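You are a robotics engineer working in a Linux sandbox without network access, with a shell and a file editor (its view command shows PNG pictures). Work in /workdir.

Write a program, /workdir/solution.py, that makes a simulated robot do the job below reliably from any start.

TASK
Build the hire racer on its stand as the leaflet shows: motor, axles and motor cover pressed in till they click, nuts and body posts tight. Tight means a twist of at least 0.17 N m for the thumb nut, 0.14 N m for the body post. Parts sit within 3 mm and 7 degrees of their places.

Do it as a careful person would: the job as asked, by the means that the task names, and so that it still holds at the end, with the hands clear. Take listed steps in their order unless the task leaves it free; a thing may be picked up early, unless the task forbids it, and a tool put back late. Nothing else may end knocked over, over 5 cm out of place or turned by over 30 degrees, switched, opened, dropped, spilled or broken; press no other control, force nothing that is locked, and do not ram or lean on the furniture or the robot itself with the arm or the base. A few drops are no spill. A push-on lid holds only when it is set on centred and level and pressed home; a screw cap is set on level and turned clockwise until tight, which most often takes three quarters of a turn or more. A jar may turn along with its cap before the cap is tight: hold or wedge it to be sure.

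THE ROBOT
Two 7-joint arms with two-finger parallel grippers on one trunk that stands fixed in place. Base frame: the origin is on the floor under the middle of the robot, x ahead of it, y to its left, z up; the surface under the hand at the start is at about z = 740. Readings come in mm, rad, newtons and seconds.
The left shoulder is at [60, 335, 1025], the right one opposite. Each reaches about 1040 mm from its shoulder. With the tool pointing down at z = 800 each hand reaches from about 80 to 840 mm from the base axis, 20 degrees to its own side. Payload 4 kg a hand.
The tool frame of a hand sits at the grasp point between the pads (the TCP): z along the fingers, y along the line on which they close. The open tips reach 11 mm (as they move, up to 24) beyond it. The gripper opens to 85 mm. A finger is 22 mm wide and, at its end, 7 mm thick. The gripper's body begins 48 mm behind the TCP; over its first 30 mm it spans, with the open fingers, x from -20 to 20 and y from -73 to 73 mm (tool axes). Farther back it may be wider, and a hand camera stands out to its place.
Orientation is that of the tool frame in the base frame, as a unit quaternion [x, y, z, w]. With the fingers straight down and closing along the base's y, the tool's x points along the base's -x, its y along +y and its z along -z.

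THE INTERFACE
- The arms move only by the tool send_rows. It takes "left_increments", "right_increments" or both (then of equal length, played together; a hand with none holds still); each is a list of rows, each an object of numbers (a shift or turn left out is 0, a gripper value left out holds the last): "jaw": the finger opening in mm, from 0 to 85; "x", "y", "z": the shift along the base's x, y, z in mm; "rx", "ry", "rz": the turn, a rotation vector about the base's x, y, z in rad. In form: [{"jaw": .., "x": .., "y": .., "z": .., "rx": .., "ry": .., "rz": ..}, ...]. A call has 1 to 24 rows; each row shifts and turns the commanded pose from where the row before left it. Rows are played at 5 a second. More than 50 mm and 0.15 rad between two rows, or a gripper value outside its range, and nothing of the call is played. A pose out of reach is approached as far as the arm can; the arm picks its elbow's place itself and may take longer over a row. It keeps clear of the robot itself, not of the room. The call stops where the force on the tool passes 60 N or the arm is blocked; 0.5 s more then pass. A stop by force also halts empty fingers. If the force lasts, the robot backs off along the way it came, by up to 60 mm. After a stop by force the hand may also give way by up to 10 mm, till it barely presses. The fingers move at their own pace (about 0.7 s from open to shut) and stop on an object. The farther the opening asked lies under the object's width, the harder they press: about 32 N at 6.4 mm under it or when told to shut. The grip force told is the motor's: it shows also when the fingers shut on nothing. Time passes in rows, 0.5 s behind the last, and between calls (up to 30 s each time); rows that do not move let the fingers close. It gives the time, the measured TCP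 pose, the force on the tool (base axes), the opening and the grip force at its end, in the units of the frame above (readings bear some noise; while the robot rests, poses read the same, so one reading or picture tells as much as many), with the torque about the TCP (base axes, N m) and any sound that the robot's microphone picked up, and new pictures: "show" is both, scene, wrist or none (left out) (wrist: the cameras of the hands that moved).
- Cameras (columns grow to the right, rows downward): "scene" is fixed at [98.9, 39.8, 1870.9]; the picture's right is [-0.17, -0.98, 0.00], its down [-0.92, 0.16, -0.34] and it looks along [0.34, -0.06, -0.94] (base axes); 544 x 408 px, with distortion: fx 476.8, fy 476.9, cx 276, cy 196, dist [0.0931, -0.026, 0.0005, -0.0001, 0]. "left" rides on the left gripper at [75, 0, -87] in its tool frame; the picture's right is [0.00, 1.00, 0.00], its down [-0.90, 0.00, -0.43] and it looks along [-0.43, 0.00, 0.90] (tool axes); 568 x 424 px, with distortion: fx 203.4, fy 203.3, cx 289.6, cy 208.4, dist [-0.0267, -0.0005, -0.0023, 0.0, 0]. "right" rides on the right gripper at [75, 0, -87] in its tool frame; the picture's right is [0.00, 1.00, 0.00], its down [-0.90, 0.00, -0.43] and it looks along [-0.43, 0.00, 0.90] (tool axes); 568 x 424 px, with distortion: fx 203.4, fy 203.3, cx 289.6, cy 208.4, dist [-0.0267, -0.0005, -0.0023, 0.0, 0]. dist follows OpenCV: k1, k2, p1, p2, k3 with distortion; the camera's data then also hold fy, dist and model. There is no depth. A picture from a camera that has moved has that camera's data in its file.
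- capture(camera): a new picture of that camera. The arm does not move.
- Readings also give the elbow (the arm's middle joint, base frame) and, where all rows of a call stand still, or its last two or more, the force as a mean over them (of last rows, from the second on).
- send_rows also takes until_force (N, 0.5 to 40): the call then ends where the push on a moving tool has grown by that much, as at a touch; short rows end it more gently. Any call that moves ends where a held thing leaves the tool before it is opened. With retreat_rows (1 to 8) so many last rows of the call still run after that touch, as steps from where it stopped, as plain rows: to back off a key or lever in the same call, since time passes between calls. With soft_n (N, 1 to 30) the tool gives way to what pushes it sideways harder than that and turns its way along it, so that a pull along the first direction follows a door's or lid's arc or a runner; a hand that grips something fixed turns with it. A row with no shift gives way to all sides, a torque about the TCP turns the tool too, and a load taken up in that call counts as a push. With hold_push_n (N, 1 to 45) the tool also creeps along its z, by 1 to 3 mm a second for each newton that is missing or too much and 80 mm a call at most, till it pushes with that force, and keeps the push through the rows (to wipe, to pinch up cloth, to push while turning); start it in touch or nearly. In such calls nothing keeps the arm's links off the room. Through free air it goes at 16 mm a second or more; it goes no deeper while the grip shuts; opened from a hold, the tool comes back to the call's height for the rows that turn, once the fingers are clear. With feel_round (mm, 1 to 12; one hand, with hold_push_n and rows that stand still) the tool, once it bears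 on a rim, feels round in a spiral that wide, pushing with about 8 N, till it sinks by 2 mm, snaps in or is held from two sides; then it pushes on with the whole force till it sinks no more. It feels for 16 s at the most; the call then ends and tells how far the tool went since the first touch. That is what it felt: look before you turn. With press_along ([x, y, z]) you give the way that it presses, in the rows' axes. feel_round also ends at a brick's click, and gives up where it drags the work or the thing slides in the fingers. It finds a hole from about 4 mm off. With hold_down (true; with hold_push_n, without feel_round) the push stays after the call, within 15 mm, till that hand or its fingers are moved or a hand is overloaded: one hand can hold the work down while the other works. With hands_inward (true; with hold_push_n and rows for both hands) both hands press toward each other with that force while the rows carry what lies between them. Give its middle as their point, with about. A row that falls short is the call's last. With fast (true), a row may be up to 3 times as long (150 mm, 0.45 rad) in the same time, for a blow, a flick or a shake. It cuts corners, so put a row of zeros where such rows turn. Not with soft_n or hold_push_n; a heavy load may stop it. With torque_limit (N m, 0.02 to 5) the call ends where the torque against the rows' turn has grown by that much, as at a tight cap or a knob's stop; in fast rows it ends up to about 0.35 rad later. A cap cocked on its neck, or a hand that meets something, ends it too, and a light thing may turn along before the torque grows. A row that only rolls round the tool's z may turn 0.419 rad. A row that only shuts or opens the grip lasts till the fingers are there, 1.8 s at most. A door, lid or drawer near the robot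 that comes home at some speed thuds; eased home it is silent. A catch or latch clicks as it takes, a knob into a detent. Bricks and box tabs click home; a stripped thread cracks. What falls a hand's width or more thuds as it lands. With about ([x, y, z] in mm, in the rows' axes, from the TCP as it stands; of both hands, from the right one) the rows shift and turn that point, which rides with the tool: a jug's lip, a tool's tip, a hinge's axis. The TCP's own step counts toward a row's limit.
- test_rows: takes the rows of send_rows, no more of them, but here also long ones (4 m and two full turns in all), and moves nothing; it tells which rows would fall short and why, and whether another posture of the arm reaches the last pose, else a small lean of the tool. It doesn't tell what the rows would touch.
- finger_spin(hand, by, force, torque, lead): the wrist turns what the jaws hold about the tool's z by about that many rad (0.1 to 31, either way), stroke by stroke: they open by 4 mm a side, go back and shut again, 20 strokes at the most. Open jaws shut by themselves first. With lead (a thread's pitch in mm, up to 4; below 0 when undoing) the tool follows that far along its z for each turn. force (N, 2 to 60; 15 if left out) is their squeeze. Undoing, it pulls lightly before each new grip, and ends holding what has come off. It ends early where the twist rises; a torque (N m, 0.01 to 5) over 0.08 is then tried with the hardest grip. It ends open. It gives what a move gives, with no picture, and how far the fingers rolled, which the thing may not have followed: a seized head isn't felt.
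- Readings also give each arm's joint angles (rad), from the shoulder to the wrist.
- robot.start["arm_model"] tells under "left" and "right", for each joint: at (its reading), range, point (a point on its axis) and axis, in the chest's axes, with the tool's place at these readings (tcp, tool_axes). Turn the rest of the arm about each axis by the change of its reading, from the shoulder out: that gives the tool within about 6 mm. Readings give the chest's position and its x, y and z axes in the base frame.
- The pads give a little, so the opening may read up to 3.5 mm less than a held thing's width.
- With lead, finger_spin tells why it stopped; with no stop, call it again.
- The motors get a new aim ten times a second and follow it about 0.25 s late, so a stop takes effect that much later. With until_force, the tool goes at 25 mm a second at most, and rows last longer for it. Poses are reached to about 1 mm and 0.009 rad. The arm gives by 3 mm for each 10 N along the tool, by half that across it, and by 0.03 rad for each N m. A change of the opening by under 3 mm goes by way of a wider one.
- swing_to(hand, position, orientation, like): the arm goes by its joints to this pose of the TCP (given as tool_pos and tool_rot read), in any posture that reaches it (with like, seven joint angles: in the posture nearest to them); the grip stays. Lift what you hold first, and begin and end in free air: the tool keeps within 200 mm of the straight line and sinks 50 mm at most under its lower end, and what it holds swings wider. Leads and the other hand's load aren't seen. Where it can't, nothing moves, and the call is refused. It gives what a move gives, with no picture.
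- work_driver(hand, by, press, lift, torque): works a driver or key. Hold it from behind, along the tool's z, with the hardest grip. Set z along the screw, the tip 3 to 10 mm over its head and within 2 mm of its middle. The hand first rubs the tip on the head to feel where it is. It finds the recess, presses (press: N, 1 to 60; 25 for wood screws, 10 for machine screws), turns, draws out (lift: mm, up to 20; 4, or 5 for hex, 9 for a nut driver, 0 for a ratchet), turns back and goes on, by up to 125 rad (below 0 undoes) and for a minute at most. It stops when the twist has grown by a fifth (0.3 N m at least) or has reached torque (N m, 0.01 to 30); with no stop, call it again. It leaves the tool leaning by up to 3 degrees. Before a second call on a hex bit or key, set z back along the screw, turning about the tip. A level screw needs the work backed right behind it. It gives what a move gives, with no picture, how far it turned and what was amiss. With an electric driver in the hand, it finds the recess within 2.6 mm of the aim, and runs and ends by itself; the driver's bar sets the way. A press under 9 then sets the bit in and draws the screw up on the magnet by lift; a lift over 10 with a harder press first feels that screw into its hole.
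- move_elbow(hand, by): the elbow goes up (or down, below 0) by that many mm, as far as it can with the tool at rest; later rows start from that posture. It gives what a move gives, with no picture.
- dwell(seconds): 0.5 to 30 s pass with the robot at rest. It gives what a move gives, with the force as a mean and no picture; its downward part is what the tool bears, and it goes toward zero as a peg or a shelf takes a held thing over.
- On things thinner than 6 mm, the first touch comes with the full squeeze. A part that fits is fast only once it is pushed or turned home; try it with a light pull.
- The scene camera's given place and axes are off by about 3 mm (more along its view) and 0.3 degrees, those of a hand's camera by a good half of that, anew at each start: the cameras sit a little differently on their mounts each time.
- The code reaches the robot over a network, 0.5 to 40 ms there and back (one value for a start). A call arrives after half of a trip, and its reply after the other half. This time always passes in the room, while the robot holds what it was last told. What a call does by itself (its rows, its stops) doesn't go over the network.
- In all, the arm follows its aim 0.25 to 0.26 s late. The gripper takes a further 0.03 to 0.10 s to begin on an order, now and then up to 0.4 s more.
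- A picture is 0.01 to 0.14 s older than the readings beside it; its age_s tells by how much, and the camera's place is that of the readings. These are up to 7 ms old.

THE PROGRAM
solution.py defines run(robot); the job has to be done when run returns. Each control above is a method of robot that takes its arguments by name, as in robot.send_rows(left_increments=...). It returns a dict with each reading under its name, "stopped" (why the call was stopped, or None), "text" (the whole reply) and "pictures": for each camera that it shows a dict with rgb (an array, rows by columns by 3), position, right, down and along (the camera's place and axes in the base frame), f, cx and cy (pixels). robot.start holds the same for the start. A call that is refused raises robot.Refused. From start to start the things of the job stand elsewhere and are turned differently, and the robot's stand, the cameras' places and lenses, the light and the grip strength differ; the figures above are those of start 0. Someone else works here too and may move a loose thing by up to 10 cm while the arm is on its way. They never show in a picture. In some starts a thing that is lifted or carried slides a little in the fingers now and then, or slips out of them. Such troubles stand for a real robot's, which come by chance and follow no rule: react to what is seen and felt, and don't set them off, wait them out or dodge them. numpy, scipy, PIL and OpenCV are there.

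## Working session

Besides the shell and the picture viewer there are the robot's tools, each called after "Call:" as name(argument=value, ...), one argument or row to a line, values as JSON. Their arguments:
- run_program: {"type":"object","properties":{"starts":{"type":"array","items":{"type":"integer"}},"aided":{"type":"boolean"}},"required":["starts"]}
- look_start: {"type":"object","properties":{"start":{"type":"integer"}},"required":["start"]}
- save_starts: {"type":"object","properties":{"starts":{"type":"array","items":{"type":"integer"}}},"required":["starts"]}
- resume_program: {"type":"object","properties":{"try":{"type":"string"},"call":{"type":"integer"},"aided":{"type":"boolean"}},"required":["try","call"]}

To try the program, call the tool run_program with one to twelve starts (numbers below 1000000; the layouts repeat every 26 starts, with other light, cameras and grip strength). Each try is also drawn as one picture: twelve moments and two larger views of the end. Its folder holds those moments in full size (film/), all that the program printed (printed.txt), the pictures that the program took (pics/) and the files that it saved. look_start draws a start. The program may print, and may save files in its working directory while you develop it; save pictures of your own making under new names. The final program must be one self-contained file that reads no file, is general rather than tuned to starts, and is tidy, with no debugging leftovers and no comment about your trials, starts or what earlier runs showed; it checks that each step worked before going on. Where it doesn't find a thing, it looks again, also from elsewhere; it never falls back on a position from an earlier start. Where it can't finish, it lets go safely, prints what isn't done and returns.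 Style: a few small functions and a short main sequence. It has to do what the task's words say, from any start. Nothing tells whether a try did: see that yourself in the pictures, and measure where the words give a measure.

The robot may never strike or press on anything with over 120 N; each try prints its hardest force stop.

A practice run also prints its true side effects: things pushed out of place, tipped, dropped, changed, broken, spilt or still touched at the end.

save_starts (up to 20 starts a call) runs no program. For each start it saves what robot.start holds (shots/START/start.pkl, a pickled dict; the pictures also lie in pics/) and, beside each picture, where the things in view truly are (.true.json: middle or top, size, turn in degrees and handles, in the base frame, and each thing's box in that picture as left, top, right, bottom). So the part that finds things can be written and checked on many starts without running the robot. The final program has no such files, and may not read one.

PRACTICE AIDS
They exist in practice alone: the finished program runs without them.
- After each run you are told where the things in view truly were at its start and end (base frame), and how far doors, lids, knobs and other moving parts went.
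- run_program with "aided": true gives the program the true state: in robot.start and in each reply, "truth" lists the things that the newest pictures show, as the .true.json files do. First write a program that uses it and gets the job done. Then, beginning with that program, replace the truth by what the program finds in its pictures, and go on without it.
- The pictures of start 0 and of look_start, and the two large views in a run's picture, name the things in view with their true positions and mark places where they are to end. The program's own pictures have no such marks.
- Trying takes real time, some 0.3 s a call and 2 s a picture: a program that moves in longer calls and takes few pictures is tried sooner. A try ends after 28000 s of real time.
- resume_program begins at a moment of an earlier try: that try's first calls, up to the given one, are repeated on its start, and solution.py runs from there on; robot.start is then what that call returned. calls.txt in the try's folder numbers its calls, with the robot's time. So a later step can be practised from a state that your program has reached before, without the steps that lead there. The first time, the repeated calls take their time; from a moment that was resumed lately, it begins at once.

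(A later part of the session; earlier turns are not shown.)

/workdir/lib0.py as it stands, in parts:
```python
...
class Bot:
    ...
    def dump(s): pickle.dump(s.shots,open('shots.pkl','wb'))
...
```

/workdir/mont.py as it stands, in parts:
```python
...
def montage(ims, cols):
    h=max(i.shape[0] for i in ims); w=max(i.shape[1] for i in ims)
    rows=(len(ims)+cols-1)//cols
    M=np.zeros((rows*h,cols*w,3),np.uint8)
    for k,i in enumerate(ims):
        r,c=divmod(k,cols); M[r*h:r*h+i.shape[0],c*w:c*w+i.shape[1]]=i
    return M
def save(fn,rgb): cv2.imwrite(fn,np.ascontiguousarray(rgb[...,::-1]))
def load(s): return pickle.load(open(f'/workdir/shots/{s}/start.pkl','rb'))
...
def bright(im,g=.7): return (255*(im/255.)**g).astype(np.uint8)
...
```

View /workdir/v/a.png

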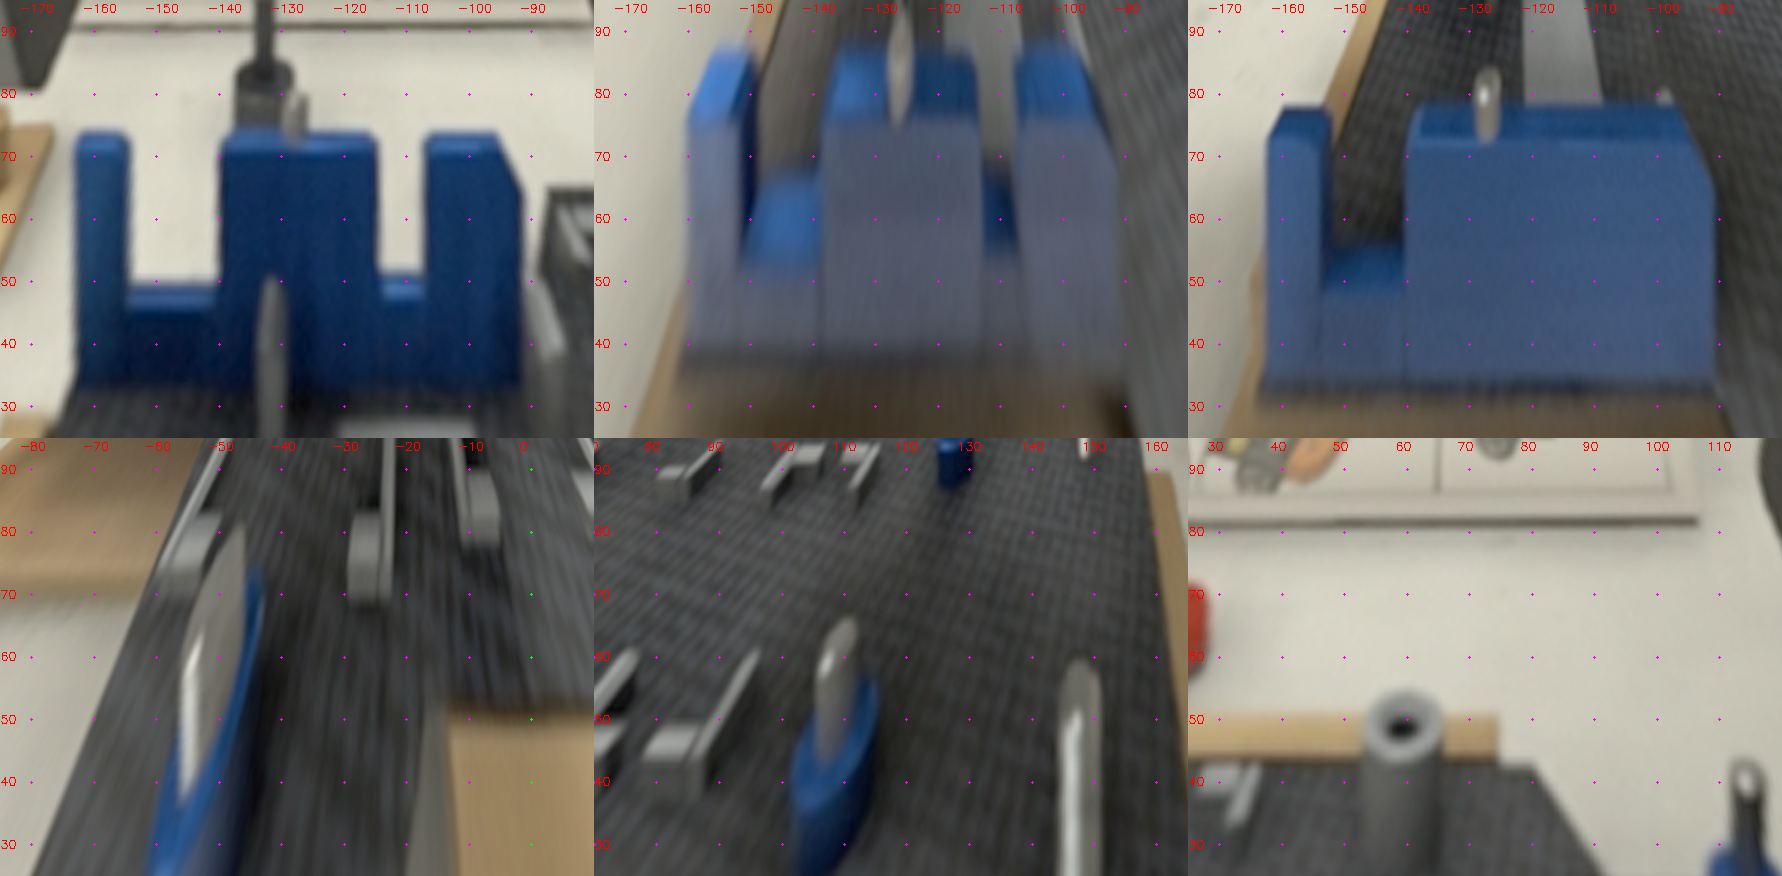

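```bash
cd /workdir; mkdir -p src; cat > src/10_geometry.py <<'E'
import itertools

import cv2
import numpy as np
from scipy.optimize import least_squares
from scipy.spatial.transform import Rotation

TABLE = 740.0
EX, EY, UP = np.eye(3)


# ---------------------------------------------------------------- poses (4 x 4, mm)

def unit(v):
    v = np.asarray(v, float)
    return v / np.linalg.norm(v, axis=-1, keepdims=True)


def pose(position=(0, 0, 0), turn=(0, 0, 0)):
    """A pose from a position and a rotation vector or matrix."""
    out = np.eye(4)
    turn = np.asarray(turn, float)
    out[:3, :3] = turn if turn.ndim == 2 else Rotation.from_rotvec(turn).as_matrix()
    out[:3, 3] = position
    return out


def level(x, y, z, yaw=0.0):
    return pose((x, y, z), UP * yaw)


def shifted(at, by):
    return pose(by) @ at


def apply(at, points):
    return np.asarray(points, float) @ at[:3, :3].T + at[:3, 3]


def inverse(at):
    return pose(-at[:3, :3].T @ at[:3, 3], at[:3, :3].T)


def gap(a, b):
    """The shift and the turn, in base axes, that lead from pose a to pose b."""
    return b[:3, 3] - a[:3, 3], Rotation.from_matrix(b[:3, :3] @ a[:3, :3].T).as_rotvec()


def yaw_of(at):
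    return np.arctan2(at[1, 0] - at[0, 1], at[0, 0] + at[1, 1])


def wrap(angle, period=2 * np.pi):
    return (angle + period / 2) % period - period / 2


# ---------------------------------------------------------------- shapes

class Solid:
    """A convex body between two rings of corners; colour is relative to the table's."""

    def __init__(self, low, high, colour):
        self.low, self.high, self.colour = low, high, np.array(colour, float)
        n = len(low)
        i = np.arange(n)
        j = (i + 1) % n
        axis = np.cross(low[1] - low[0], low[2] - low[1])
        normals = unit(np.vstack([np.cross(low[j] - low, high - low), axis, axis]))
        on_face = np.vstack([low, low[0], high[0]])
        corners = np.vstack([low, high])
        self.middle = corners.mean(0)
        self.radius = np.linalg.norm(corners - self.middle, axis=1).max()
        self.normals = normals * np.sign(((on_face - self.middle) * normals).sum(1))[:, None]
        self.offsets = (self.normals * on_face).sum(1)
        self.ends = np.stack([np.vstack([low, low, high]), np.vstack([high, low[j], high[j]])], 1)
        self.faces = self.normals[np.c_[np.r_[i, i, i], np.r_[(i - 1) % n, [n] * n, [n + 1] * n]]]

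    def moved(self, at):
        return Solid(apply(at, self.low), apply(at, self.high), self.colour)


def prism(outline, z0, z1, colour):
    outline = np.array(outline, float)
    return Solid(*(np.c_[outline, np.full(len(outline), z)] for z in (z0, z1)), colour)


def block(x, y, dx, dy, z0, z1, colour):
    return prism((x, y) + np.array([(-dx, -dy), (dx, -dy), (dx, dy), (-dx, dy)]) / 2, z0, z1, colour)


def rod(x, y, diameter, z0, z1, colour):
    angles = np.linspace(0, 2 * np.pi, 24 if diameter > 15 else 12, endpoint=False)
    radius = diameter / 2 * (1 + angles[1] ** 2 / 12)
    return prism((x, y) + radius * np.c_[np.cos(angles), np.sin(angles)], z0, z1, colour)


def roller(diameter, y0, y1, colour):
    """A cylinder round the y axis."""
    return rod(0, 0, diameter, y0, y1, colour).moved(pose(turn=-EX * np.pi / 2))


class Shape:
    """A rigid set of solids, with points spread along their edges."""

    def __init__(self, solids, spacing=1.5):
        self.solids = solids
        ends = np.vstack([s.ends for s in solids])
        counts = np.maximum(1, np.round(np.linalg.norm(ends[:, 1] - ends[:, 0], axis=1) / spacing)).astype(int)
        self.edge = np.repeat(np.arange(len(ends)), counts)
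        self.share = np.concatenate([(np.arange(n) + 0.5) / n for n in counts])
        start, end = ends[self.edge, 0], ends[self.edge, 1]
        self.points = start + (end - start) * self.share[:, None]
        self.tangents = unit(end - start)
        self.faces = np.vstack([s.faces for s in solids])[self.edge]
        self.corners = np.vstack([ends[:, 0], ends[:, 1]])
        self.middle = (self.corners.min(0) + self.corners.max(0)) / 2
        self.radius = np.linalg.norm(self.corners - self.middle, axis=1).max()

    def depth_inside(self, points):
        """How far each point is inside the shape; below zero it is outside by about that much."""
        return np.max([(s.offsets - points @ s.normals.T).min(1) for s in self.solids], axis=0)


def cast(scene, origin, rays):
    """Follow unit rays into a list of (shape, pose): distance, shaded colour and index of what each meets."""
    distance = np.full(len(rays), np.inf)
    colour = np.ones((len(rays), 3))
    met = np.full(len(rays), -1)
    for index, (shape, at) in enumerate(scene):
        start, local = apply(inverse(at), origin), rays @ at[:3, :3]
        for solid in shape.solids:
            to = solid.middle - start
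            near = np.flatnonzero(to @ to - (local @ to) ** 2 < solid.radius ** 2)
            if not len(near):
                continue
            slope = local[near] @ solid.normals.T
            t = (solid.offsets - solid.normals @ start) / np.where(slope == 0, 1e-12, slope)
            entries = np.where(slope < 0, t, -np.inf)
            entry, leave = entries.max(1), np.where(slope >= 0, t, np.inf).min(1)
            hit = (entry < leave) & (entry > 0) & (entry < distance[near])
            upward = solid.normals[entries[hit].argmax(1)] @ at[2, :3]
            near = near[hit]
            distance[near], met[near] = entry[hit], index
            colour[near] = solid.colour * (0.75 + 0.25 * upward)[:, None]
    return distance, colour, met
E
cat > src/20_vision.py <<'E'


# ---------------------------------------------------------------- pictures

MOUNT = pose((75, 0, -87), np.array([(0, 1, 0), (-0.9026, 0, -0.4305), (-0.4305, 0, 0.9026)]).T)


class View:
    """A picture with its camera's pose; cover lists the (shape, pose) of the fingers in it."""

    def __init__(self, picture, at, cover=()):
        self.rgb = np.asarray(picture["rgb"], np.float32)
        self.at, self.cover = at, list(cover)
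        self.lens = np.array([(picture["f"], 0, picture["cx"]), (0, picture["fy"], picture["cy"]), (0, 0, 1)])
        self.dist = np.array(picture["dist"], float)

    def project(self, points, at=None):
        local = apply(inverse(self.at if at is None else at), points)
        x, y = np.clip(local[:, :2] / np.maximum(local[:, 2:], 1e-3), -2.2, 2.2).T
        k1, k2, p1, p2 = self.dist[:4]
        r2 = x * x + y * y
        radial = 1 + k1 * r2 + k2 * r2 * r2
        bent = np.c_[x * radial + 2 * p1 * x * y + p2 * (r2 + 2 * x * x),
                     y * radial + 2 * p2 * x * y + p1 * (r2 + 2 * y * y)]
        return bent * np.diag(self.lens)[:2] + self.lens[:2, 2]

    def rays(self, pixels):
        flat = cv2.undistortPoints(np.asarray(pixels, float).reshape(-1, 1, 2), self.lens, self.dist)[:, 0]
        return unit(np.c_[flat, np.ones(len(flat))]) @ self.at[:3, :3].T

    def holds(self, pixels, margin=2):
        height, width = self.rgb.shape[:2]
        return ((pixels > margin) & (pixels < (width - 1 - margin, height - 1 - margin))).all(-1)

    def sample(self, pixels):
        pixels = pixels.astype(np.float32)
        return cv2.remap(self.rgb, pixels[..., 0], pixels[..., 1], cv2.INTER_CUBIC, borderMode=cv2.BORDER_REPLICATE)


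# ---------------------------------------------------------------- fitting shapes to edges

def visible_edges(view, shape, at, others):
    """The shape's edge points that show: indices, pixels, normals, and the colour step across each."""
    eye = view.at[:3, 3]
    facing = ((apply(inverse(at), eye) - shape.points)[:, None] * shape.faces).sum(2) > 0
    sharp = (shape.faces[:, 0] * shape.faces[:, 1]).sum(1) < 0.7
    index = np.flatnonzero((facing[:, 0] != facing[:, 1]) | (facing.all(1) & sharp))
    index = index[view.holds(view.project(apply(at, shape.points[index])), 4)]
    if not len(index):
        return index, np.zeros((0, 2)), np.zeros((0, 2)), np.zeros((0, 3))
    points = apply(at, shape.points[index])
    pixels = view.project(points)
    along = view.project(points + 0.2 * shape.tangents[index] @ at[:3, :3].T) - pixels
    normals = unit(along[:, ::-1] * (1, -1) + 1e-9)
    rays = view.rays(np.concatenate([pixels + side * normals for side in (-1.8, -0.3, 0.3, 1.8)]))
    distance, colour, met = cast([(shape, at), *others, *view.cover], eye, rays)
    distance, colour, met = distance.reshape(4, -1), colour.reshape(4, -1, 3), met.reshape(4, -1)
    range_ = np.linalg.norm(points - eye, axis=1)
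    step = colour[2] - colour[1]
    size = np.linalg.norm(step, axis=1)
    plain = np.maximum(np.linalg.norm(colour[0] - colour[1], axis=1), np.linalg.norm(colour[3] - colour[2], axis=1))
    keep = ((distance[1:3].min(0) > range_ - 2.5) & (met[1:3] == 0).any(0) & (size > 0.08) & (plain < 0.5 * size)
            & (np.linalg.norm(along, axis=1) * range_ > 12) & (met <= len(others)).all(0))
    return index[keep], pixels[keep], normals[keep], step[keep]


def match_edges(view, shape, at, others, reach):
    """Seek each visible edge point across its edge: indices, pixels found, normals and strengths (0 to 1)."""
    index, pixels, normals, step = visible_edges(view, shape, at, others)
    if not len(index):
        return index, pixels, normals, np.zeros(0)
    offsets = np.arange(-reach - 1.5, reach + 1.51, 0.5)
    line = pixels[:, None] + offsets[:, None] * normals[:, None]
    along = normals[:, None, ::-1] * (1, -1)
    profile = sum(view.sample(line + side * along) for side in (-1, 0, 1)) / 3
    change = (profile[:, 4:] - profile[:, :-4]) / (np.maximum(profile[:, 4:], profile[:, :-4]).max((1, 2), keepdims=True) + 25)
    slope = (change * unit(step)[:, None]).sum(2)
    offsets = offsets[2:-2]
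    peak = (slope[:, 1:-1] >= slope[:, :-2]) & (slope[:, 1:-1] > slope[:, 2:])
    best = (slope[:, 1:-1] * peak * np.exp(-0.5 * (offsets[1:-1] / reach) ** 2)).argmax(1) + 1
    row = np.arange(len(index))
    before, top, after = (slope[row, best + k] for k in (-1, 0, 1))
    found = offsets[best] + 0.25 * np.clip((after - before) / np.maximum(2 * top - before - after, 1e-6), -2, 2)
    strength = np.clip((top - 0.03) / 0.12, 0, 1) * peak[row, best - 1]
    return index, pixels + found[:, None] * normals, normals, strength
E
cat > dev.py <<'E'
import glob,sys,pickle
for f in sorted(glob.glob('/workdir/src/[12]*.py')): exec(compile(open(f).read(),f,'exec'))
from mont import montage,save,bright
def mkview(p,corr=None):
    R=np.array([p['right'],p['down'],p['along']]).T; u,_,v=np.linalg.svd(R); R=u@v
    tool=pose(p['tool'][0],R@MOUNT[:3,:3].T); at=tool@MOUNT
    if corr is not None: at=at@pose(corr[:3],corr[3:]*1e-3)
    v=View(p,at); v.tool=tool; return v
def overlay(view,scene,zoom=4,box=None,pad=12,reach=None):
    P=[]
    for k,(sh,at) in enumerate(scene):
        o=scene[:k]+scene[k+1:]
        i,px,n,st=visible_edges(view,sh,at,o); P.append(px)
    P=np.vstack(P)
    if box is None:
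        if not len(P): return np.zeros((10,10,3),np.uint8)
        box=(*np.maximum(P.min(0)-pad,0).astype(int),*(P.max(0)+pad).astype(int))
    im=view.rgb[box[1]:box[3],box[0]:box[2]].astype(np.uint8)
    if zoom>20: zoom=zoom/max(im.shape[:2])
    im=bright(cv2.resize(im,None,fx=zoom,fy=zoom,interpolation=cv2.INTER_CUBIC))
    for q in (P-box[:2]+.5)*zoom-.5: cv2.circle(im,tuple(np.round(q*16).astype(int).tolist()),12,(0,255,0),-1,cv2.LINE_AA,4)
    return im
def shapefit(build,par,free,views,at,dof=(0,1,5),cam=False,reaches=(4,3,2,1.5,1.5),others=[],corr=None,verbose=True):
    par=dict(par); corr=np.zeros(6) if corr is None else corr.copy(); dof=list(dof)
    for reach in reaches:
        sh=Shape(build(par)); M=[]
        for v in views:
            v.at=v.tool@MOUNT@pose(corr[:3],corr[3:]*1e-3)
            i,px,n,w=match_edges(v,sh,at,others,reach); ok=w>0; M.append((i[ok],px[ok],n[ok],w[ok]))
        def res(x):
            q=dict(par); q.update({k:par[k]+x[j] for j,k in enumerate(free)})
            ends=np.vstack([s.ends for s in build(q)]); pts=ends[sh.edge,0]+(ends[sh.edge,1]-ends[sh.edge,0])*sh.share[:,None]
            d=np.zeros(6); d[dof]=x[len(free):len(free)+len(dof)]; A=at@pose(d[:3],d[3:]*.01); c=corr+x[-6:] if cam else corr
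            pts=apply(A,pts); C=MOUNT@pose(c[:3],c[3:]*1e-3)
            return np.concatenate([((v.project(pts[i],v.tool@C)-px)*n).sum(1)*w for v,(i,px,n,w) in zip(views,M)]+[x*.05]),q,A,c
        x=np.zeros(len(free)+len(dof)+6*cam); r0=res(x)[0]
        J=np.array([(res(e*.02)[0]-r0)/.02 for e in np.eye(len(x))]).T
        for it in range(8):
            r=r0+J@x; w=1/(1+(r/(reach/5))**2); H=J.T@(J*w[:,None]); x=-np.linalg.solve(H,J.T@(w*r0))
        r,par,at,corr=res(x)
    for v in views: v.at=v.tool@MOUNT@pose(corr[:3],corr[3:]*1e-3)
    if verbose: print('n',len(r),'med',np.round(np.median(abs(r)),3),{k:round(float(par[k]),1) for k in free},np.round(at[:3,3],2),round(np.degrees(yaw_of(at)),2),np.round(corr,2))
    return par,at,corr
E
cat > fitc.py <<'E'
from dev import *
CARBON=(.3,.3,.33);WOOD=(.95,.78,.55);BLUE=(.15,.35,.8);GREY=(.62,.62,.64);STEEL=(.8,.8,.8);BLACK=(.15,.15,.15)
P=dict(H=33.5,T=2.5,x0=-165,w0=31.5,x1=-90,w1=33,x2=-74.5,w2=65.5,x3=-26,x4=-16,w4=55,x5=81,x6=91,w6=35,x7=127,x8=133,w8=48,x9=165,w9=41,
 pin=27.5,pout=31.5,ptop=71,pa=-163,pb=-154.3,pc=-139.7,pd=-114.5,pe=-107,pf=-91,pg=-95,pz1=46,pz2=47.5,pz3=65,
 cx=-127,cy=29.5,cz=78,cd=4, bx=-50,by=59,bd=9,bz=58,bd2=5.5,bz2=78, fx=108,fy=25,fd=11,fz=46,fd2=5.5,fz2=60, ux=147,uy=30,ud=6,uz=63,
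 ax=60,ay=-44,ad=12,az=49,ah=5, bt=3,bh=39,bl=7,
 k0x=-50,k0y=0,k0a=48,k0b=97,k1x=16,k1y=29,k1a=37,k1b=33,k2x=16,k2y=-31,k2a=35,k2b=25,k3x=61,k3y=44,k3a=22,k3b=17,k4x=71,k4y=0,k4a=21,k4b=41,
 mx=-111,mw=18,ml=44,mz=35,qx=19.5,qt=3,qy=19,ql=10,qz=52, sx=32,sl=88,sy=59.5,st=8,sz=37,ex=169,el=48,et=8,ez=35,basex=183,basey=42,basez=9)
def build(p):
    g=type('g',(),p); H=g.H; S=[]
    def sym(pts): return pts+[(x,-y) for x,y in pts[::-1]]
    for pts in ([(g.x0,g.w0),(g.x1,g.w0)],[(g.x1,g.w0),(g.x2,g.w2),(g.x3,g.w2),(g.x4,g.w4)],[(g.x4,g.w4),(g.x5,g.w4),(g.x6,g.w6)],[(g.x6,g.w6),(g.x7,g.w6)],[(g.x7,g.w6),(g.x8,g.w8),(g.x9,g.w9)]):
        S.append(prism(sym(pts),H-g.T,H,CARBON))
    def wall(pts,s): return prism(pts,-s*g.pin,-s*g.pout,BLUE).moved(pose(turn=EX*np.pi/2))
    def rect(a,b,z): return [(a,H),(b,H),(b,z),(a,z)]
    for s in (1,-1):
        S+=[wall(rect(g.pa,g.pb,g.ptop),s),wall(rect(g.pb,g.pc,g.pz1),s)]
        a=g.pc if s>0 else g.pe
        S.append(wall([(a,H),(g.pf,H),(g.pf,g.pz3),(g.pg,g.ptop),(a,g.ptop)],s))
        if s<0: S+=[wall(rect(g.pc,g.pd,g.ptop),s),wall(rect(g.pd,g.pe,g.pz2),s)]
        S+=[rod(g.cx,s*g.cy,g.cd,g.ptop,g.cz,STEEL),rod(g.bx,s*g.by,g.bd,H,g.bz,BLUE),rod(g.bx,s*g.by,g.bd2,g.bz,g.bz2,STEEL),
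            rod(g.fx,s*g.fy,g.fd,H,g.fz,BLUE),rod(g.fx,s*g.fy,g.fd2,g.fz,g.fz2,STEEL),rod(g.ux,s*g.uy,g.ud,H,g.uz,STEEL),
            block(g.sx,s*g.sy,g.sl,g.st,0,g.sz,WOOD),block(s*g.ex,0,g.et,g.el,g.basez,g.ez,WOOD)]
        for t in (1,-1): S.append(block(g.mx+t*g.qx,s*g.qy,g.qt,g.ql,H,g.qz,(.5,.5,.52)))
    S+=[rod(g.ax,g.ay,g.ad,H,g.az,GREY),rod(g.ax,g.ay,g.ah,g.az,g.az+.02,BLACK),block(g.mx,0,g.mw,g.ml,H,g.mz,(.55,.55,.57)),block(0,0,2*g.basex,2*g.basey,0,g.basez,WOOD)]
    for k in range(5):
        x,y,a,b=(p[f'k{k}{c}'] for c in 'xyab'); l=g.bl if k!=3 else g.bl*.65
        for s,t in itertools.product((1,-1),(1,-1)):
            S+=[block(x+s*(a+g.bt)/2,y+t*(b-l)/2,g.bt,l,H,g.bh,GREY),block(x+s*(a-l)/2,y+t*(b+g.bt)/2,l,g.bt,H,g.bh,GREY)]
    return S
if __name__=='__main__':
    V=[mkview(p) for p in pickle.load(open('runs/005_start0/shots.pkl','rb'))]
    for v in V: v.rgb=v.rgb[:238]
    at=level(520.5,-50,740,np.pi/2)
    P,at,corr=shapefit(build,P,[],V,at,cam=True,reaches=(3,2))
    free=[k for k in P if k not in('x9','w1','T')]
    P,at,corr=shapefit(build,P,free,V,at,cam=True,corr=corr,reaches=(5,4,3,2,1.5,1.5))
    pickle.dump((P,at,corr),open('chassis.pkl','wb'))
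    sh=Shape(build(P))
    save('v/a.png',montage([overlay(V[i],[(sh,at)],2.6,(120,20,470,238)) for i in (1,4,6,9,10,18)],2))
E
time python3 fitc.py
```

```text
n 29250 med 0.665 {} [520.09 -49.67 740.  ] 89.96 [ 0.39 -0.63 -0.44 -0.43 -0.66  0.17]
n 29878 med 0.285 {'H': 33.0, 'x0': -165.5, 'w0': 31.5, 'x1': -90.3, 'x2': -74.3, 'w2': 66.5, 'x3': -26.5, 'x4': -17.3, 'w4': 56.8, 'x5': 80.6, 'x6': 91.5, 'w6': 35.5, 'x7': 125.1, 'x8': 133.5, 'w8': 49.6, 'w9': 41.7, 'pin': 27.3, 'pout': 31.0, 'ptop': 71.5, 'pa': -163.3, 'pb': -155.0, 'pc': -140.2, 'pd': -114.2, 'pe': -106.9, 'pf': -90.9, 'pg': -94.6, 'pz1': 46.3, 'pz2': 47.7, 'pz3': 63.4, 'cx': -127.7, 'cy': 29.1, 'cz': 77.7, 'cd': 3.9, 'bx': -50.5, 'by': 59.5, 'bd': 8.4, 'bz': 55.9, 'bd2': 4.7, 'bz2': 75.1, 'fx': 107.5, 'fy': 24.1, 'fd': 10.6, 'fz': 44.9, 'fd2': 5.0, 'fz2': 59.8, 'ux': 147.5, 'uy': 30.0, 'ud': 5.9, 'uz': 62.4, 'ax': 59.4, 'ay': -43.0, 'ad': 12.9, 'az': 50.3, 'ah': 5.7, 'bt': 3.1, 'bh': 40.3, 'bl': 6.7, 'k0x': -50.4, 'k0y': 0.0, 'k0a': 47.4, 'k0b': 96.5, 'k1x': 15.5, 'k1y': 29.0, 'k1a': 36.5, 'k1b': 32.6, 'k2x': 15.5, 'k2y': -31.0, 'k2a': 35.2, 'k2b': 25.1, 'k3x': 61.6, 'k3y': 42.9, 'k3a': 22.0, 'k3b': 17.1, 'k4x': 71.5, 'k4y': 0.1, 'k4a': 20.4, 'k4b': 40.7, 'mx': -110.6, 'mw': 20.0, 'ml': 44.2, 'mz': 33.5, 'qx': 20.4, 'qt': 2.3, 'qy': 18.9, 'ql': 10.1, 'qz': 53.6, 'sx': 31.4, 'sl': 87.7, 'sy': 60.7, 'st': 8.3, 'sz': 33.6, 'ex': 169.6, 'el': 47.9, 'et': 7.2, 'ez': 32.4, 'basex': 180.1, 'basey': 44.7, 'basez': 8.0} [519.99 -49.56 740.  ] 89.98 [ 0.   -0.31 -0.77  1.06  1.56  0.63]
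real	0m13.888s
user	0m14.830s
sys	0m0.333s
```

View /workdir/v/a.png

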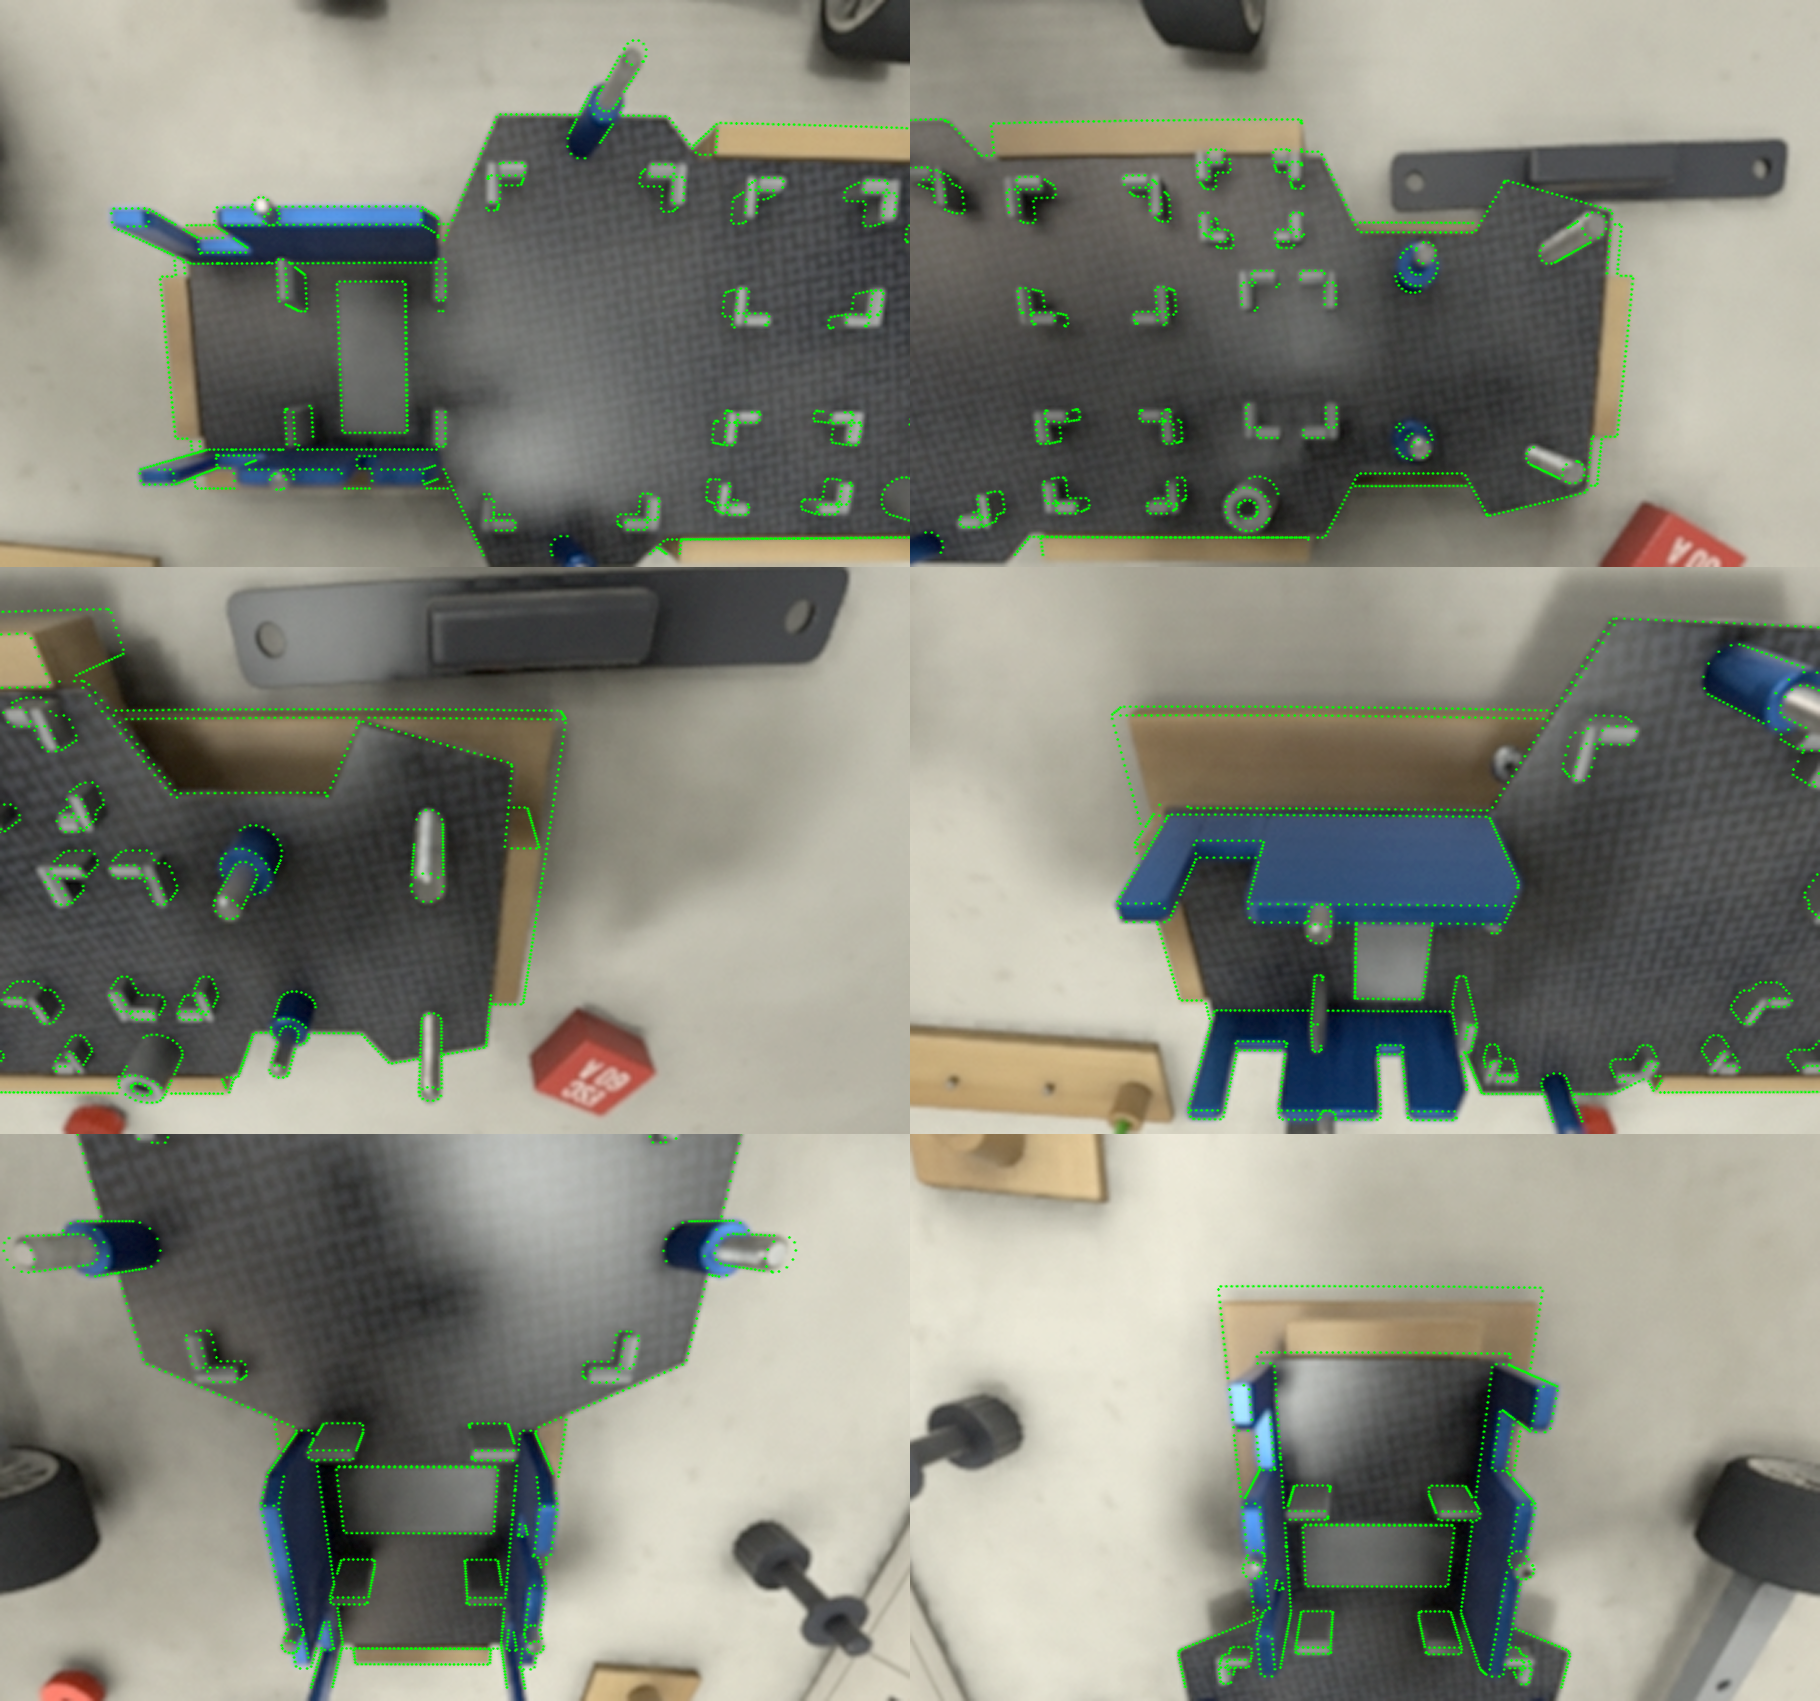

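```bash
cd /workdir; cat > fitp.py <<'E'
from dev import *
import os
S=pickle.load(open('runs/006_start0/shots.pkl','rb'))
T=[t for t in __import__('json').load(open('shots/0/pics/000_scene.true.json'))['things']]
TYRE=(.22,.22,.24);BLUE=(.15,.35,.8);STEEL=(.8,.8,.8);DARK=(.33,.33,.36);BLACK=(.1,.1,.1);WHITE=(1.15,1.15,1.15);NAVY=(.2,.22,.3)
def G(p): return type('g',(),p)
def rr(a,b,c): return [(s*(a/2-u),t*(b/2-v)) for s,t,q in ((1,1,0),(-1,1,1),(-1,-1,0),(1,-1,1)) for u,v in ([(0,c),(c,0)],[(c,0),(0,c)])[q]]
def boxm(c): return lambda p:[block(0,0,p['a'],p['b'],0,p['h'],c)]
def servo(p): g=G(p); return [block(0,0,g.a,g.b,0,g.h,(.6,.35,.8)),rod(0,g.y,g.d,g.h,g.t,WHITE)]
def brace(p): g=G(p); return [prism(rr(g.a,g.b,2),0,g.h,DARK),block(0,0,g.c,g.d,g.h,g.t,DARK)]+[rod(0,s*g.y,g.e,g.h,g.h+.02,(.7,.7,.7)) for s in(1,-1)]
def bumper(p):
    g=G(p); h=[(g.x0,g.w),(g.x1,g.w),(g.x2,g.w2),(g.x3,g.w3)]
    return [prism(h+[(g.x4,0)]+[(x,-y) for x,y in h[::-1]],0,g.h,(1.15,.55,.22))]+[rod(0,s*30,g.e,g.h,g.h+.02,(.4,.1,0)) for s in(1,-1)]
def motor(p): g=G(p); return [roller(g.d,g.a,g.b,NAVY),roller(g.d,-g.b,-g.a,NAVY),roller(g.d2,-g.a,g.a,(.75,.75,.75)),roller(g.s,g.p1,-g.b,(.6,.6,.6)),roller(g.pd,g.p0,g.p1,(.9,.7,.2))]
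def rear(p):
    g=G(p); L=[roller(g.sd,-g.sl,g.sl,BLUE),roller(g.gd,g.g0,g.g1,(1,1,1)),roller(g.s,-g.a,g.a,(.2,.2,.2))]
    for s in(1,-1): L+=[roller(g.d,s*g.a,s*g.b,TYRE),roller(g.rd,s*g.a,s*(g.a-.02),(.65,.65,.6)),roller(g.bd,s*g.b0,s*g.b1,(.7,.7,.7)),roller(g.fd,s*g.b1,s*g.b2,BLUE)]
    return L
def front(p):
    g=G(p); L=[block(0,0,g.w,g.l,g.z0,g.z1,(.66,.68,.74))]
    for s in(1,-1): L+=[roller(g.d,s*g.a,s*g.b,TYRE),roller(g.rd,s*g.a,s*(g.a-.02),(.65,.65,.6)),rod(0,s*g.y,g.e,g.z1,g.z1+.02,(.3,.3,.3))]
    return L
def cover(p): g=G(p); return [prism(rr(g.a,g.b,2),0,g.h,BLUE),block(0,0,g.c,g.d,g.h,g.t,BLUE)]+[rod(g.x,s*g.y,g.e,g.h,g.h+.02,(.6,.6,.7)) for s in(1,-1)]
def nut(p): g=G(p); return [rod(0,0,g.d,0,g.h,(1.1,.3,.22)),rod(0,0,g.e,g.h,g.h+.02,(.35,.05,.05))]
def post(p): g=G(p); return [rod(0,0,g.d,0,g.h,DARK),rod(0,0,g.s,g.h,g.t,DARK),rod(0,0,g.f,g.z0,g.z1,DARK)]
def aerial(p): g=G(p); return [rod(0,0,g.d,g.z,g.h,(.35,.8,.2)),rod(0,0,g.c,g.h,110,BLACK),rod(0,0,g.sd,0,g.z,(.85,.68,.45))]
M={'short battery':(boxm((.4,.42,.46)),dict(a=47,b=96,h=25),0,0),'speed controller':(boxm((1.,.3,.28)),dict(a=36,b=32,h=20),0,0),
'radio receiver':(boxm((.2,.65,.65)),dict(a=34,b=24,h=16),0,0),'lap transponder':(boxm((1.05,.85,.2)),dict(a=21,b=16,h=15),0,0),
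'steering servo':(servo,dict(a=20,b=40,h=29,y=-10,d=18,t=32),0,180),'battery brace':(brace,dict(a=18,b=136,h=3,c=10,d=48,t=14,y=59.5,e=7),0,90),
'foam bumper':(bumper,dict(x0=-19,w=64,x1=2,x2=13,w2=52,x3=21,w3=25,x4=23,h=20,e=7),0,-90),
'electric motor':(motor,dict(d=36,a=18,b=26,d2=35,s=4,p0=-45,p1=-37,pd=22),18,180),
'rear axle':(rear,dict(sd=12,sl=13,gd=52,g0=-44,g1=-38,s=6,a=56,b=100,d=56,rd=40,bd=14,b0=26,b1=32,b2=34,fd=18),28,180),
'front axle':(front,dict(w=16,l=134,z0=-5,z1=5,d=52,a=71,b=98,rd=40,y=24,e=6),26,0),
'motor cover':(cover,dict(a=62,b=71,h=3,c=26,d=16,t=16,x=0,y=29,e=5),0,0),'thumb nut':(nut,dict(d=24,h=14,e=5),0,0),
'body post':(post,dict(d=20,h=18,s=8,t=62,f=20,z0=48,z1=50),0,0),'aerial tube':(aerial,dict(d=5,h=100,c=7,z=18,sd=14),8,0)}
L=[]
for n,(build,par,z,dy) in M.items():
    if len(sys.argv)>1 and not any(a in n for a in sys.argv[1:]): continue
    t=min([t for t in T if t['name']==n],key=lambda t:t['centre'][0])
    V=[mkview(p) for p in S if p['tag'][0]==n]
    for v in V:
        v.rgb=v.rgb[:238]
        if os.environ.get('LIN'): v.rgb=(255*(v.rgb/255)**float(os.environ['LIN'])).astype(np.float32)
    at=level(*t['centre'][:2],740+z,np.radians(t['yaw']+dy))
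    if n=='electric motor': at=level(443,-306,758,np.radians(130))@pose((0,9.5,0))
    corr=np.array([0,-.3,-.5,1,1.5,.6]) if t['centre'][1]<0 else np.array([0,0,0,1,1.5,0.])
    dof=(0,1,5)+((4,) if n=='front axle' else ())+((3,4) if n=='aerial tube' else ())
    print(n,t['centre'],t['yaw'])
    _,at,_=shapefit(build,par,[],V,at,dof,corr=corr,reaches=(8,5),verbose=False)
    par,at,_=shapefit(build,par,list(par),V,at,dof,corr=corr,reaches=(6,4,3,2,2))
    sh=Shape(build(par)); L+=[overlay(v,[(sh,at)],300) for v in V[:2]]
save('v/a.png',montage(L,6))
E
python3 fitp.py; LIN=2.2 python3 fitp.py battery speed radio lap nut; python3 fitp.py >/dev/null
```

```text
short battery [374.0, 379.0, 752.0] -146.0
n 1064 med 0.404 {'a': 47.0, 'b': 95.9, 'h': 23.6} [373.95 378.79 740.  ] -146.26 [0.  0.  0.  1.  1.5 0. ]
speed controller [594.0, 160.0, 750.0] -120.0
n 564 med 0.39 {'a': 36.2, 'b': 32.1, 'h': 17.5} [594.14 160.26 740.  ] -119.34 [0.  0.  0.  1.  1.5 0. ]
radio receiver [493.0, 382.0, 748.0] 56.0
n 485 med 0.385 {'a': 33.8, 'b': 23.7, 'h': 14.2} [492.42 381.6  740.  ] 55.88 [0.  0.  0.  1.  1.5 0. ]
lap transponder [552.0, 327.0, 747.0] -158.0
n 280 med 0.362 {'a': 21.2, 'b': 15.6, 'h': 13.1} [551.3  327.26 740.  ] -157.44 [0.  0.  0.  1.  1.5 0. ]
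steering servo [465.0, 302.0, 756.0] -95.0
n 584 med 0.326 {'a': 20.0, 'b': 39.9, 'h': 23.8, 'y': -9.1, 'd': 18.7, 't': 30.4} [464.46 301.7  740.  ] 84.34 [0.  0.  0.  1.  1.5 0. ]
battery brace [458.0, 121.0, 747.0] 93.0
n 1399 med 0.465 {'a': 18.2, 'b': 136.9, 'h': 1.5, 'c': 11.1, 'd': 46.5, 't': 11.3, 'y': 59.9, 'e': 5.1} [457.69 120.89 740.  ] -177.18 [0.  0.  0.  1.  1.5 0. ]
foam bumper [765.0, 287.0, 750.0] 112.0
n 779 med 0.117 {'x0': -18.2, 'w': 63.6, 'x1': 5.9, 'x2': 17.3, 'w2': 50.1, 'x3': 23.3, 'w3': 24.6, 'x4': 23.4, 'h': 18.1, 'e': 6.9} [762.22 285.55 740.  ] 22.26 [0.  0.  0.  1.  1.5 0. ]
electric motor [441.0, -309.0, 758.0] -68.0
n 1208 med 0.215 {'d': 34.8, 'a': 16.3, 'b': 26.1, 'd2': 35.3, 's': 0.4, 'p0': -44.3, 'p1': -37.6, 'pd': 17.1} [ 435.52 -311.86  758.  ] 129.95 [ 0.  -0.3 -0.5  1.   1.5  0.6]
rear axle [442.0, -436.0, 768.0] -70.0
n 3112 med 0.3 {'sd': 11.9, 'sl': 13.8, 'gd': 52.6, 'g0': -43.7, 'g1': -34.3, 's': 5.5, 'a': 55.2, 'b': 98.2, 'd': 54.6, 'rd': 40.2, 'bd': 11.8, 'b0': 26.4, 'b1': 31.6, 'b2': 34.7, 'fd': 15.9} [ 442.33 -435.97  768.  ] 109.61 [ 0.  -0.3 -0.5  1.   1.5  0.6]
front axle [396.0, -85.0, 766.0] -5.0
n 2990 med 0.201 {'w': 16.0, 'l': 131.3, 'z0': -5.6, 'z1': 5.7, 'd': 50.7, 'a': 70.0, 'b': 96.1, 'rd': 40.4, 'y': 23.9, 'e': 5.3} [396.34 -85.08 766.01] -5.46 [ 0.  -0.3 -0.5  1.   1.5  0.6]
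motor cover [776.0, -408.0, 748.0] -103.0
n 561 med 0.098 {'a': 61.3, 'b': 70.8, 'h': 1.4, 'c': 25.4, 'd': 12.6, 't': 12.2, 'x': 0.3, 'y': 29.5, 'e': 4.2} [ 776.23 -408.43  740.  ] -102.84 [ 0.  -0.3 -0.5  1.   1.5  0.6]
thumb nut [363.0, -264.0, 747.0] -59.0
n 391 med 0.286 {'d': 23.1, 'h': 13.5, 'e': 5.0} [ 362.94 -263.61  740.  ] -65.36 [ 0.  -0.3 -0.5  1.   1.5  0.6]
body post [419.0, -532.0, 771.0] -1.0
n 519 med 0.257 {'d': 19.2, 'h': 17.9, 's': 6.1, 't': 61.6, 'f': 18.5, 'z0': 48.1, 'z1': 49.3} [ 418.76 -531.94  740.  ] -1.63 [ 0.  -0.3 -0.5  1.   1.5  0.6]
aerial tube [617.0, -264.0, 803.0] -95.0
n 321 med 0.104 {'d': 4.3, 'h': 100.3, 'c': 5.4, 'z': 15.9, 'sd': 13.9} [ 616.42 -263.15  747.96] -86.23 [ 0.  -0.3 -0.5  1.   1.5  0.6]
short battery [374.0, 379.0, 752.0] -146.0
n 1043 med 0.354 {'a': 47.1, 'b': 96.0, 'h': 23.7} [373.95 378.75 740.  ] -146.27 [0.  0.  0.  1.  1.5 0. ]
speed controller [594.0, 160.0, 750.0] -120.0
n 576 med 0.426 {'a': 36.4, 'b': 32.3, 'h': 18.0} [594.1  160.26 740.  ] -119.35 [0.  0.  0.  1.  1.5 0. ]
radio receiver [493.0, 382.0, 748.0] 56.0
n 489 med 0.448 {'a': 34.0, 'b': 23.8, 'h': 14.6} [492.41 381.54 740.  ] 55.94 [0.  0.  0.  1.  1.5 0. ]
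lap transponder [552.0, 327.0, 747.0] -158.0
n 287 med 0.285 {'a': 21.4, 'b': 16.0, 'h': 13.6} [551.24 327.18 740.  ] -157.39 [0.  0.  0.  1.  1.5 0. ]
battery brace [458.0, 121.0, 747.0] 93.0
n 1366 med 0.414 {'a': 18.6, 'b': 137.7, 'h': 1.4, 'c': 11.3, 'd': 47.0, 't': 11.7, 'y': 59.5, 'e': 4.2} [457.69 121.   740.  ] -177.23 [0.  0.  0.  1.  1.5 0. ]
thumb nut [363.0, -264.0, 747.0] -59.0
n 391 med 0.262 {'d': 23.7, 'h': 13.6, 'e': 5.6} [ 362.92 -263.64  740.  ] -66.01 [ 0.  -0.3 -0.5  1.   1.5  0.6]
```

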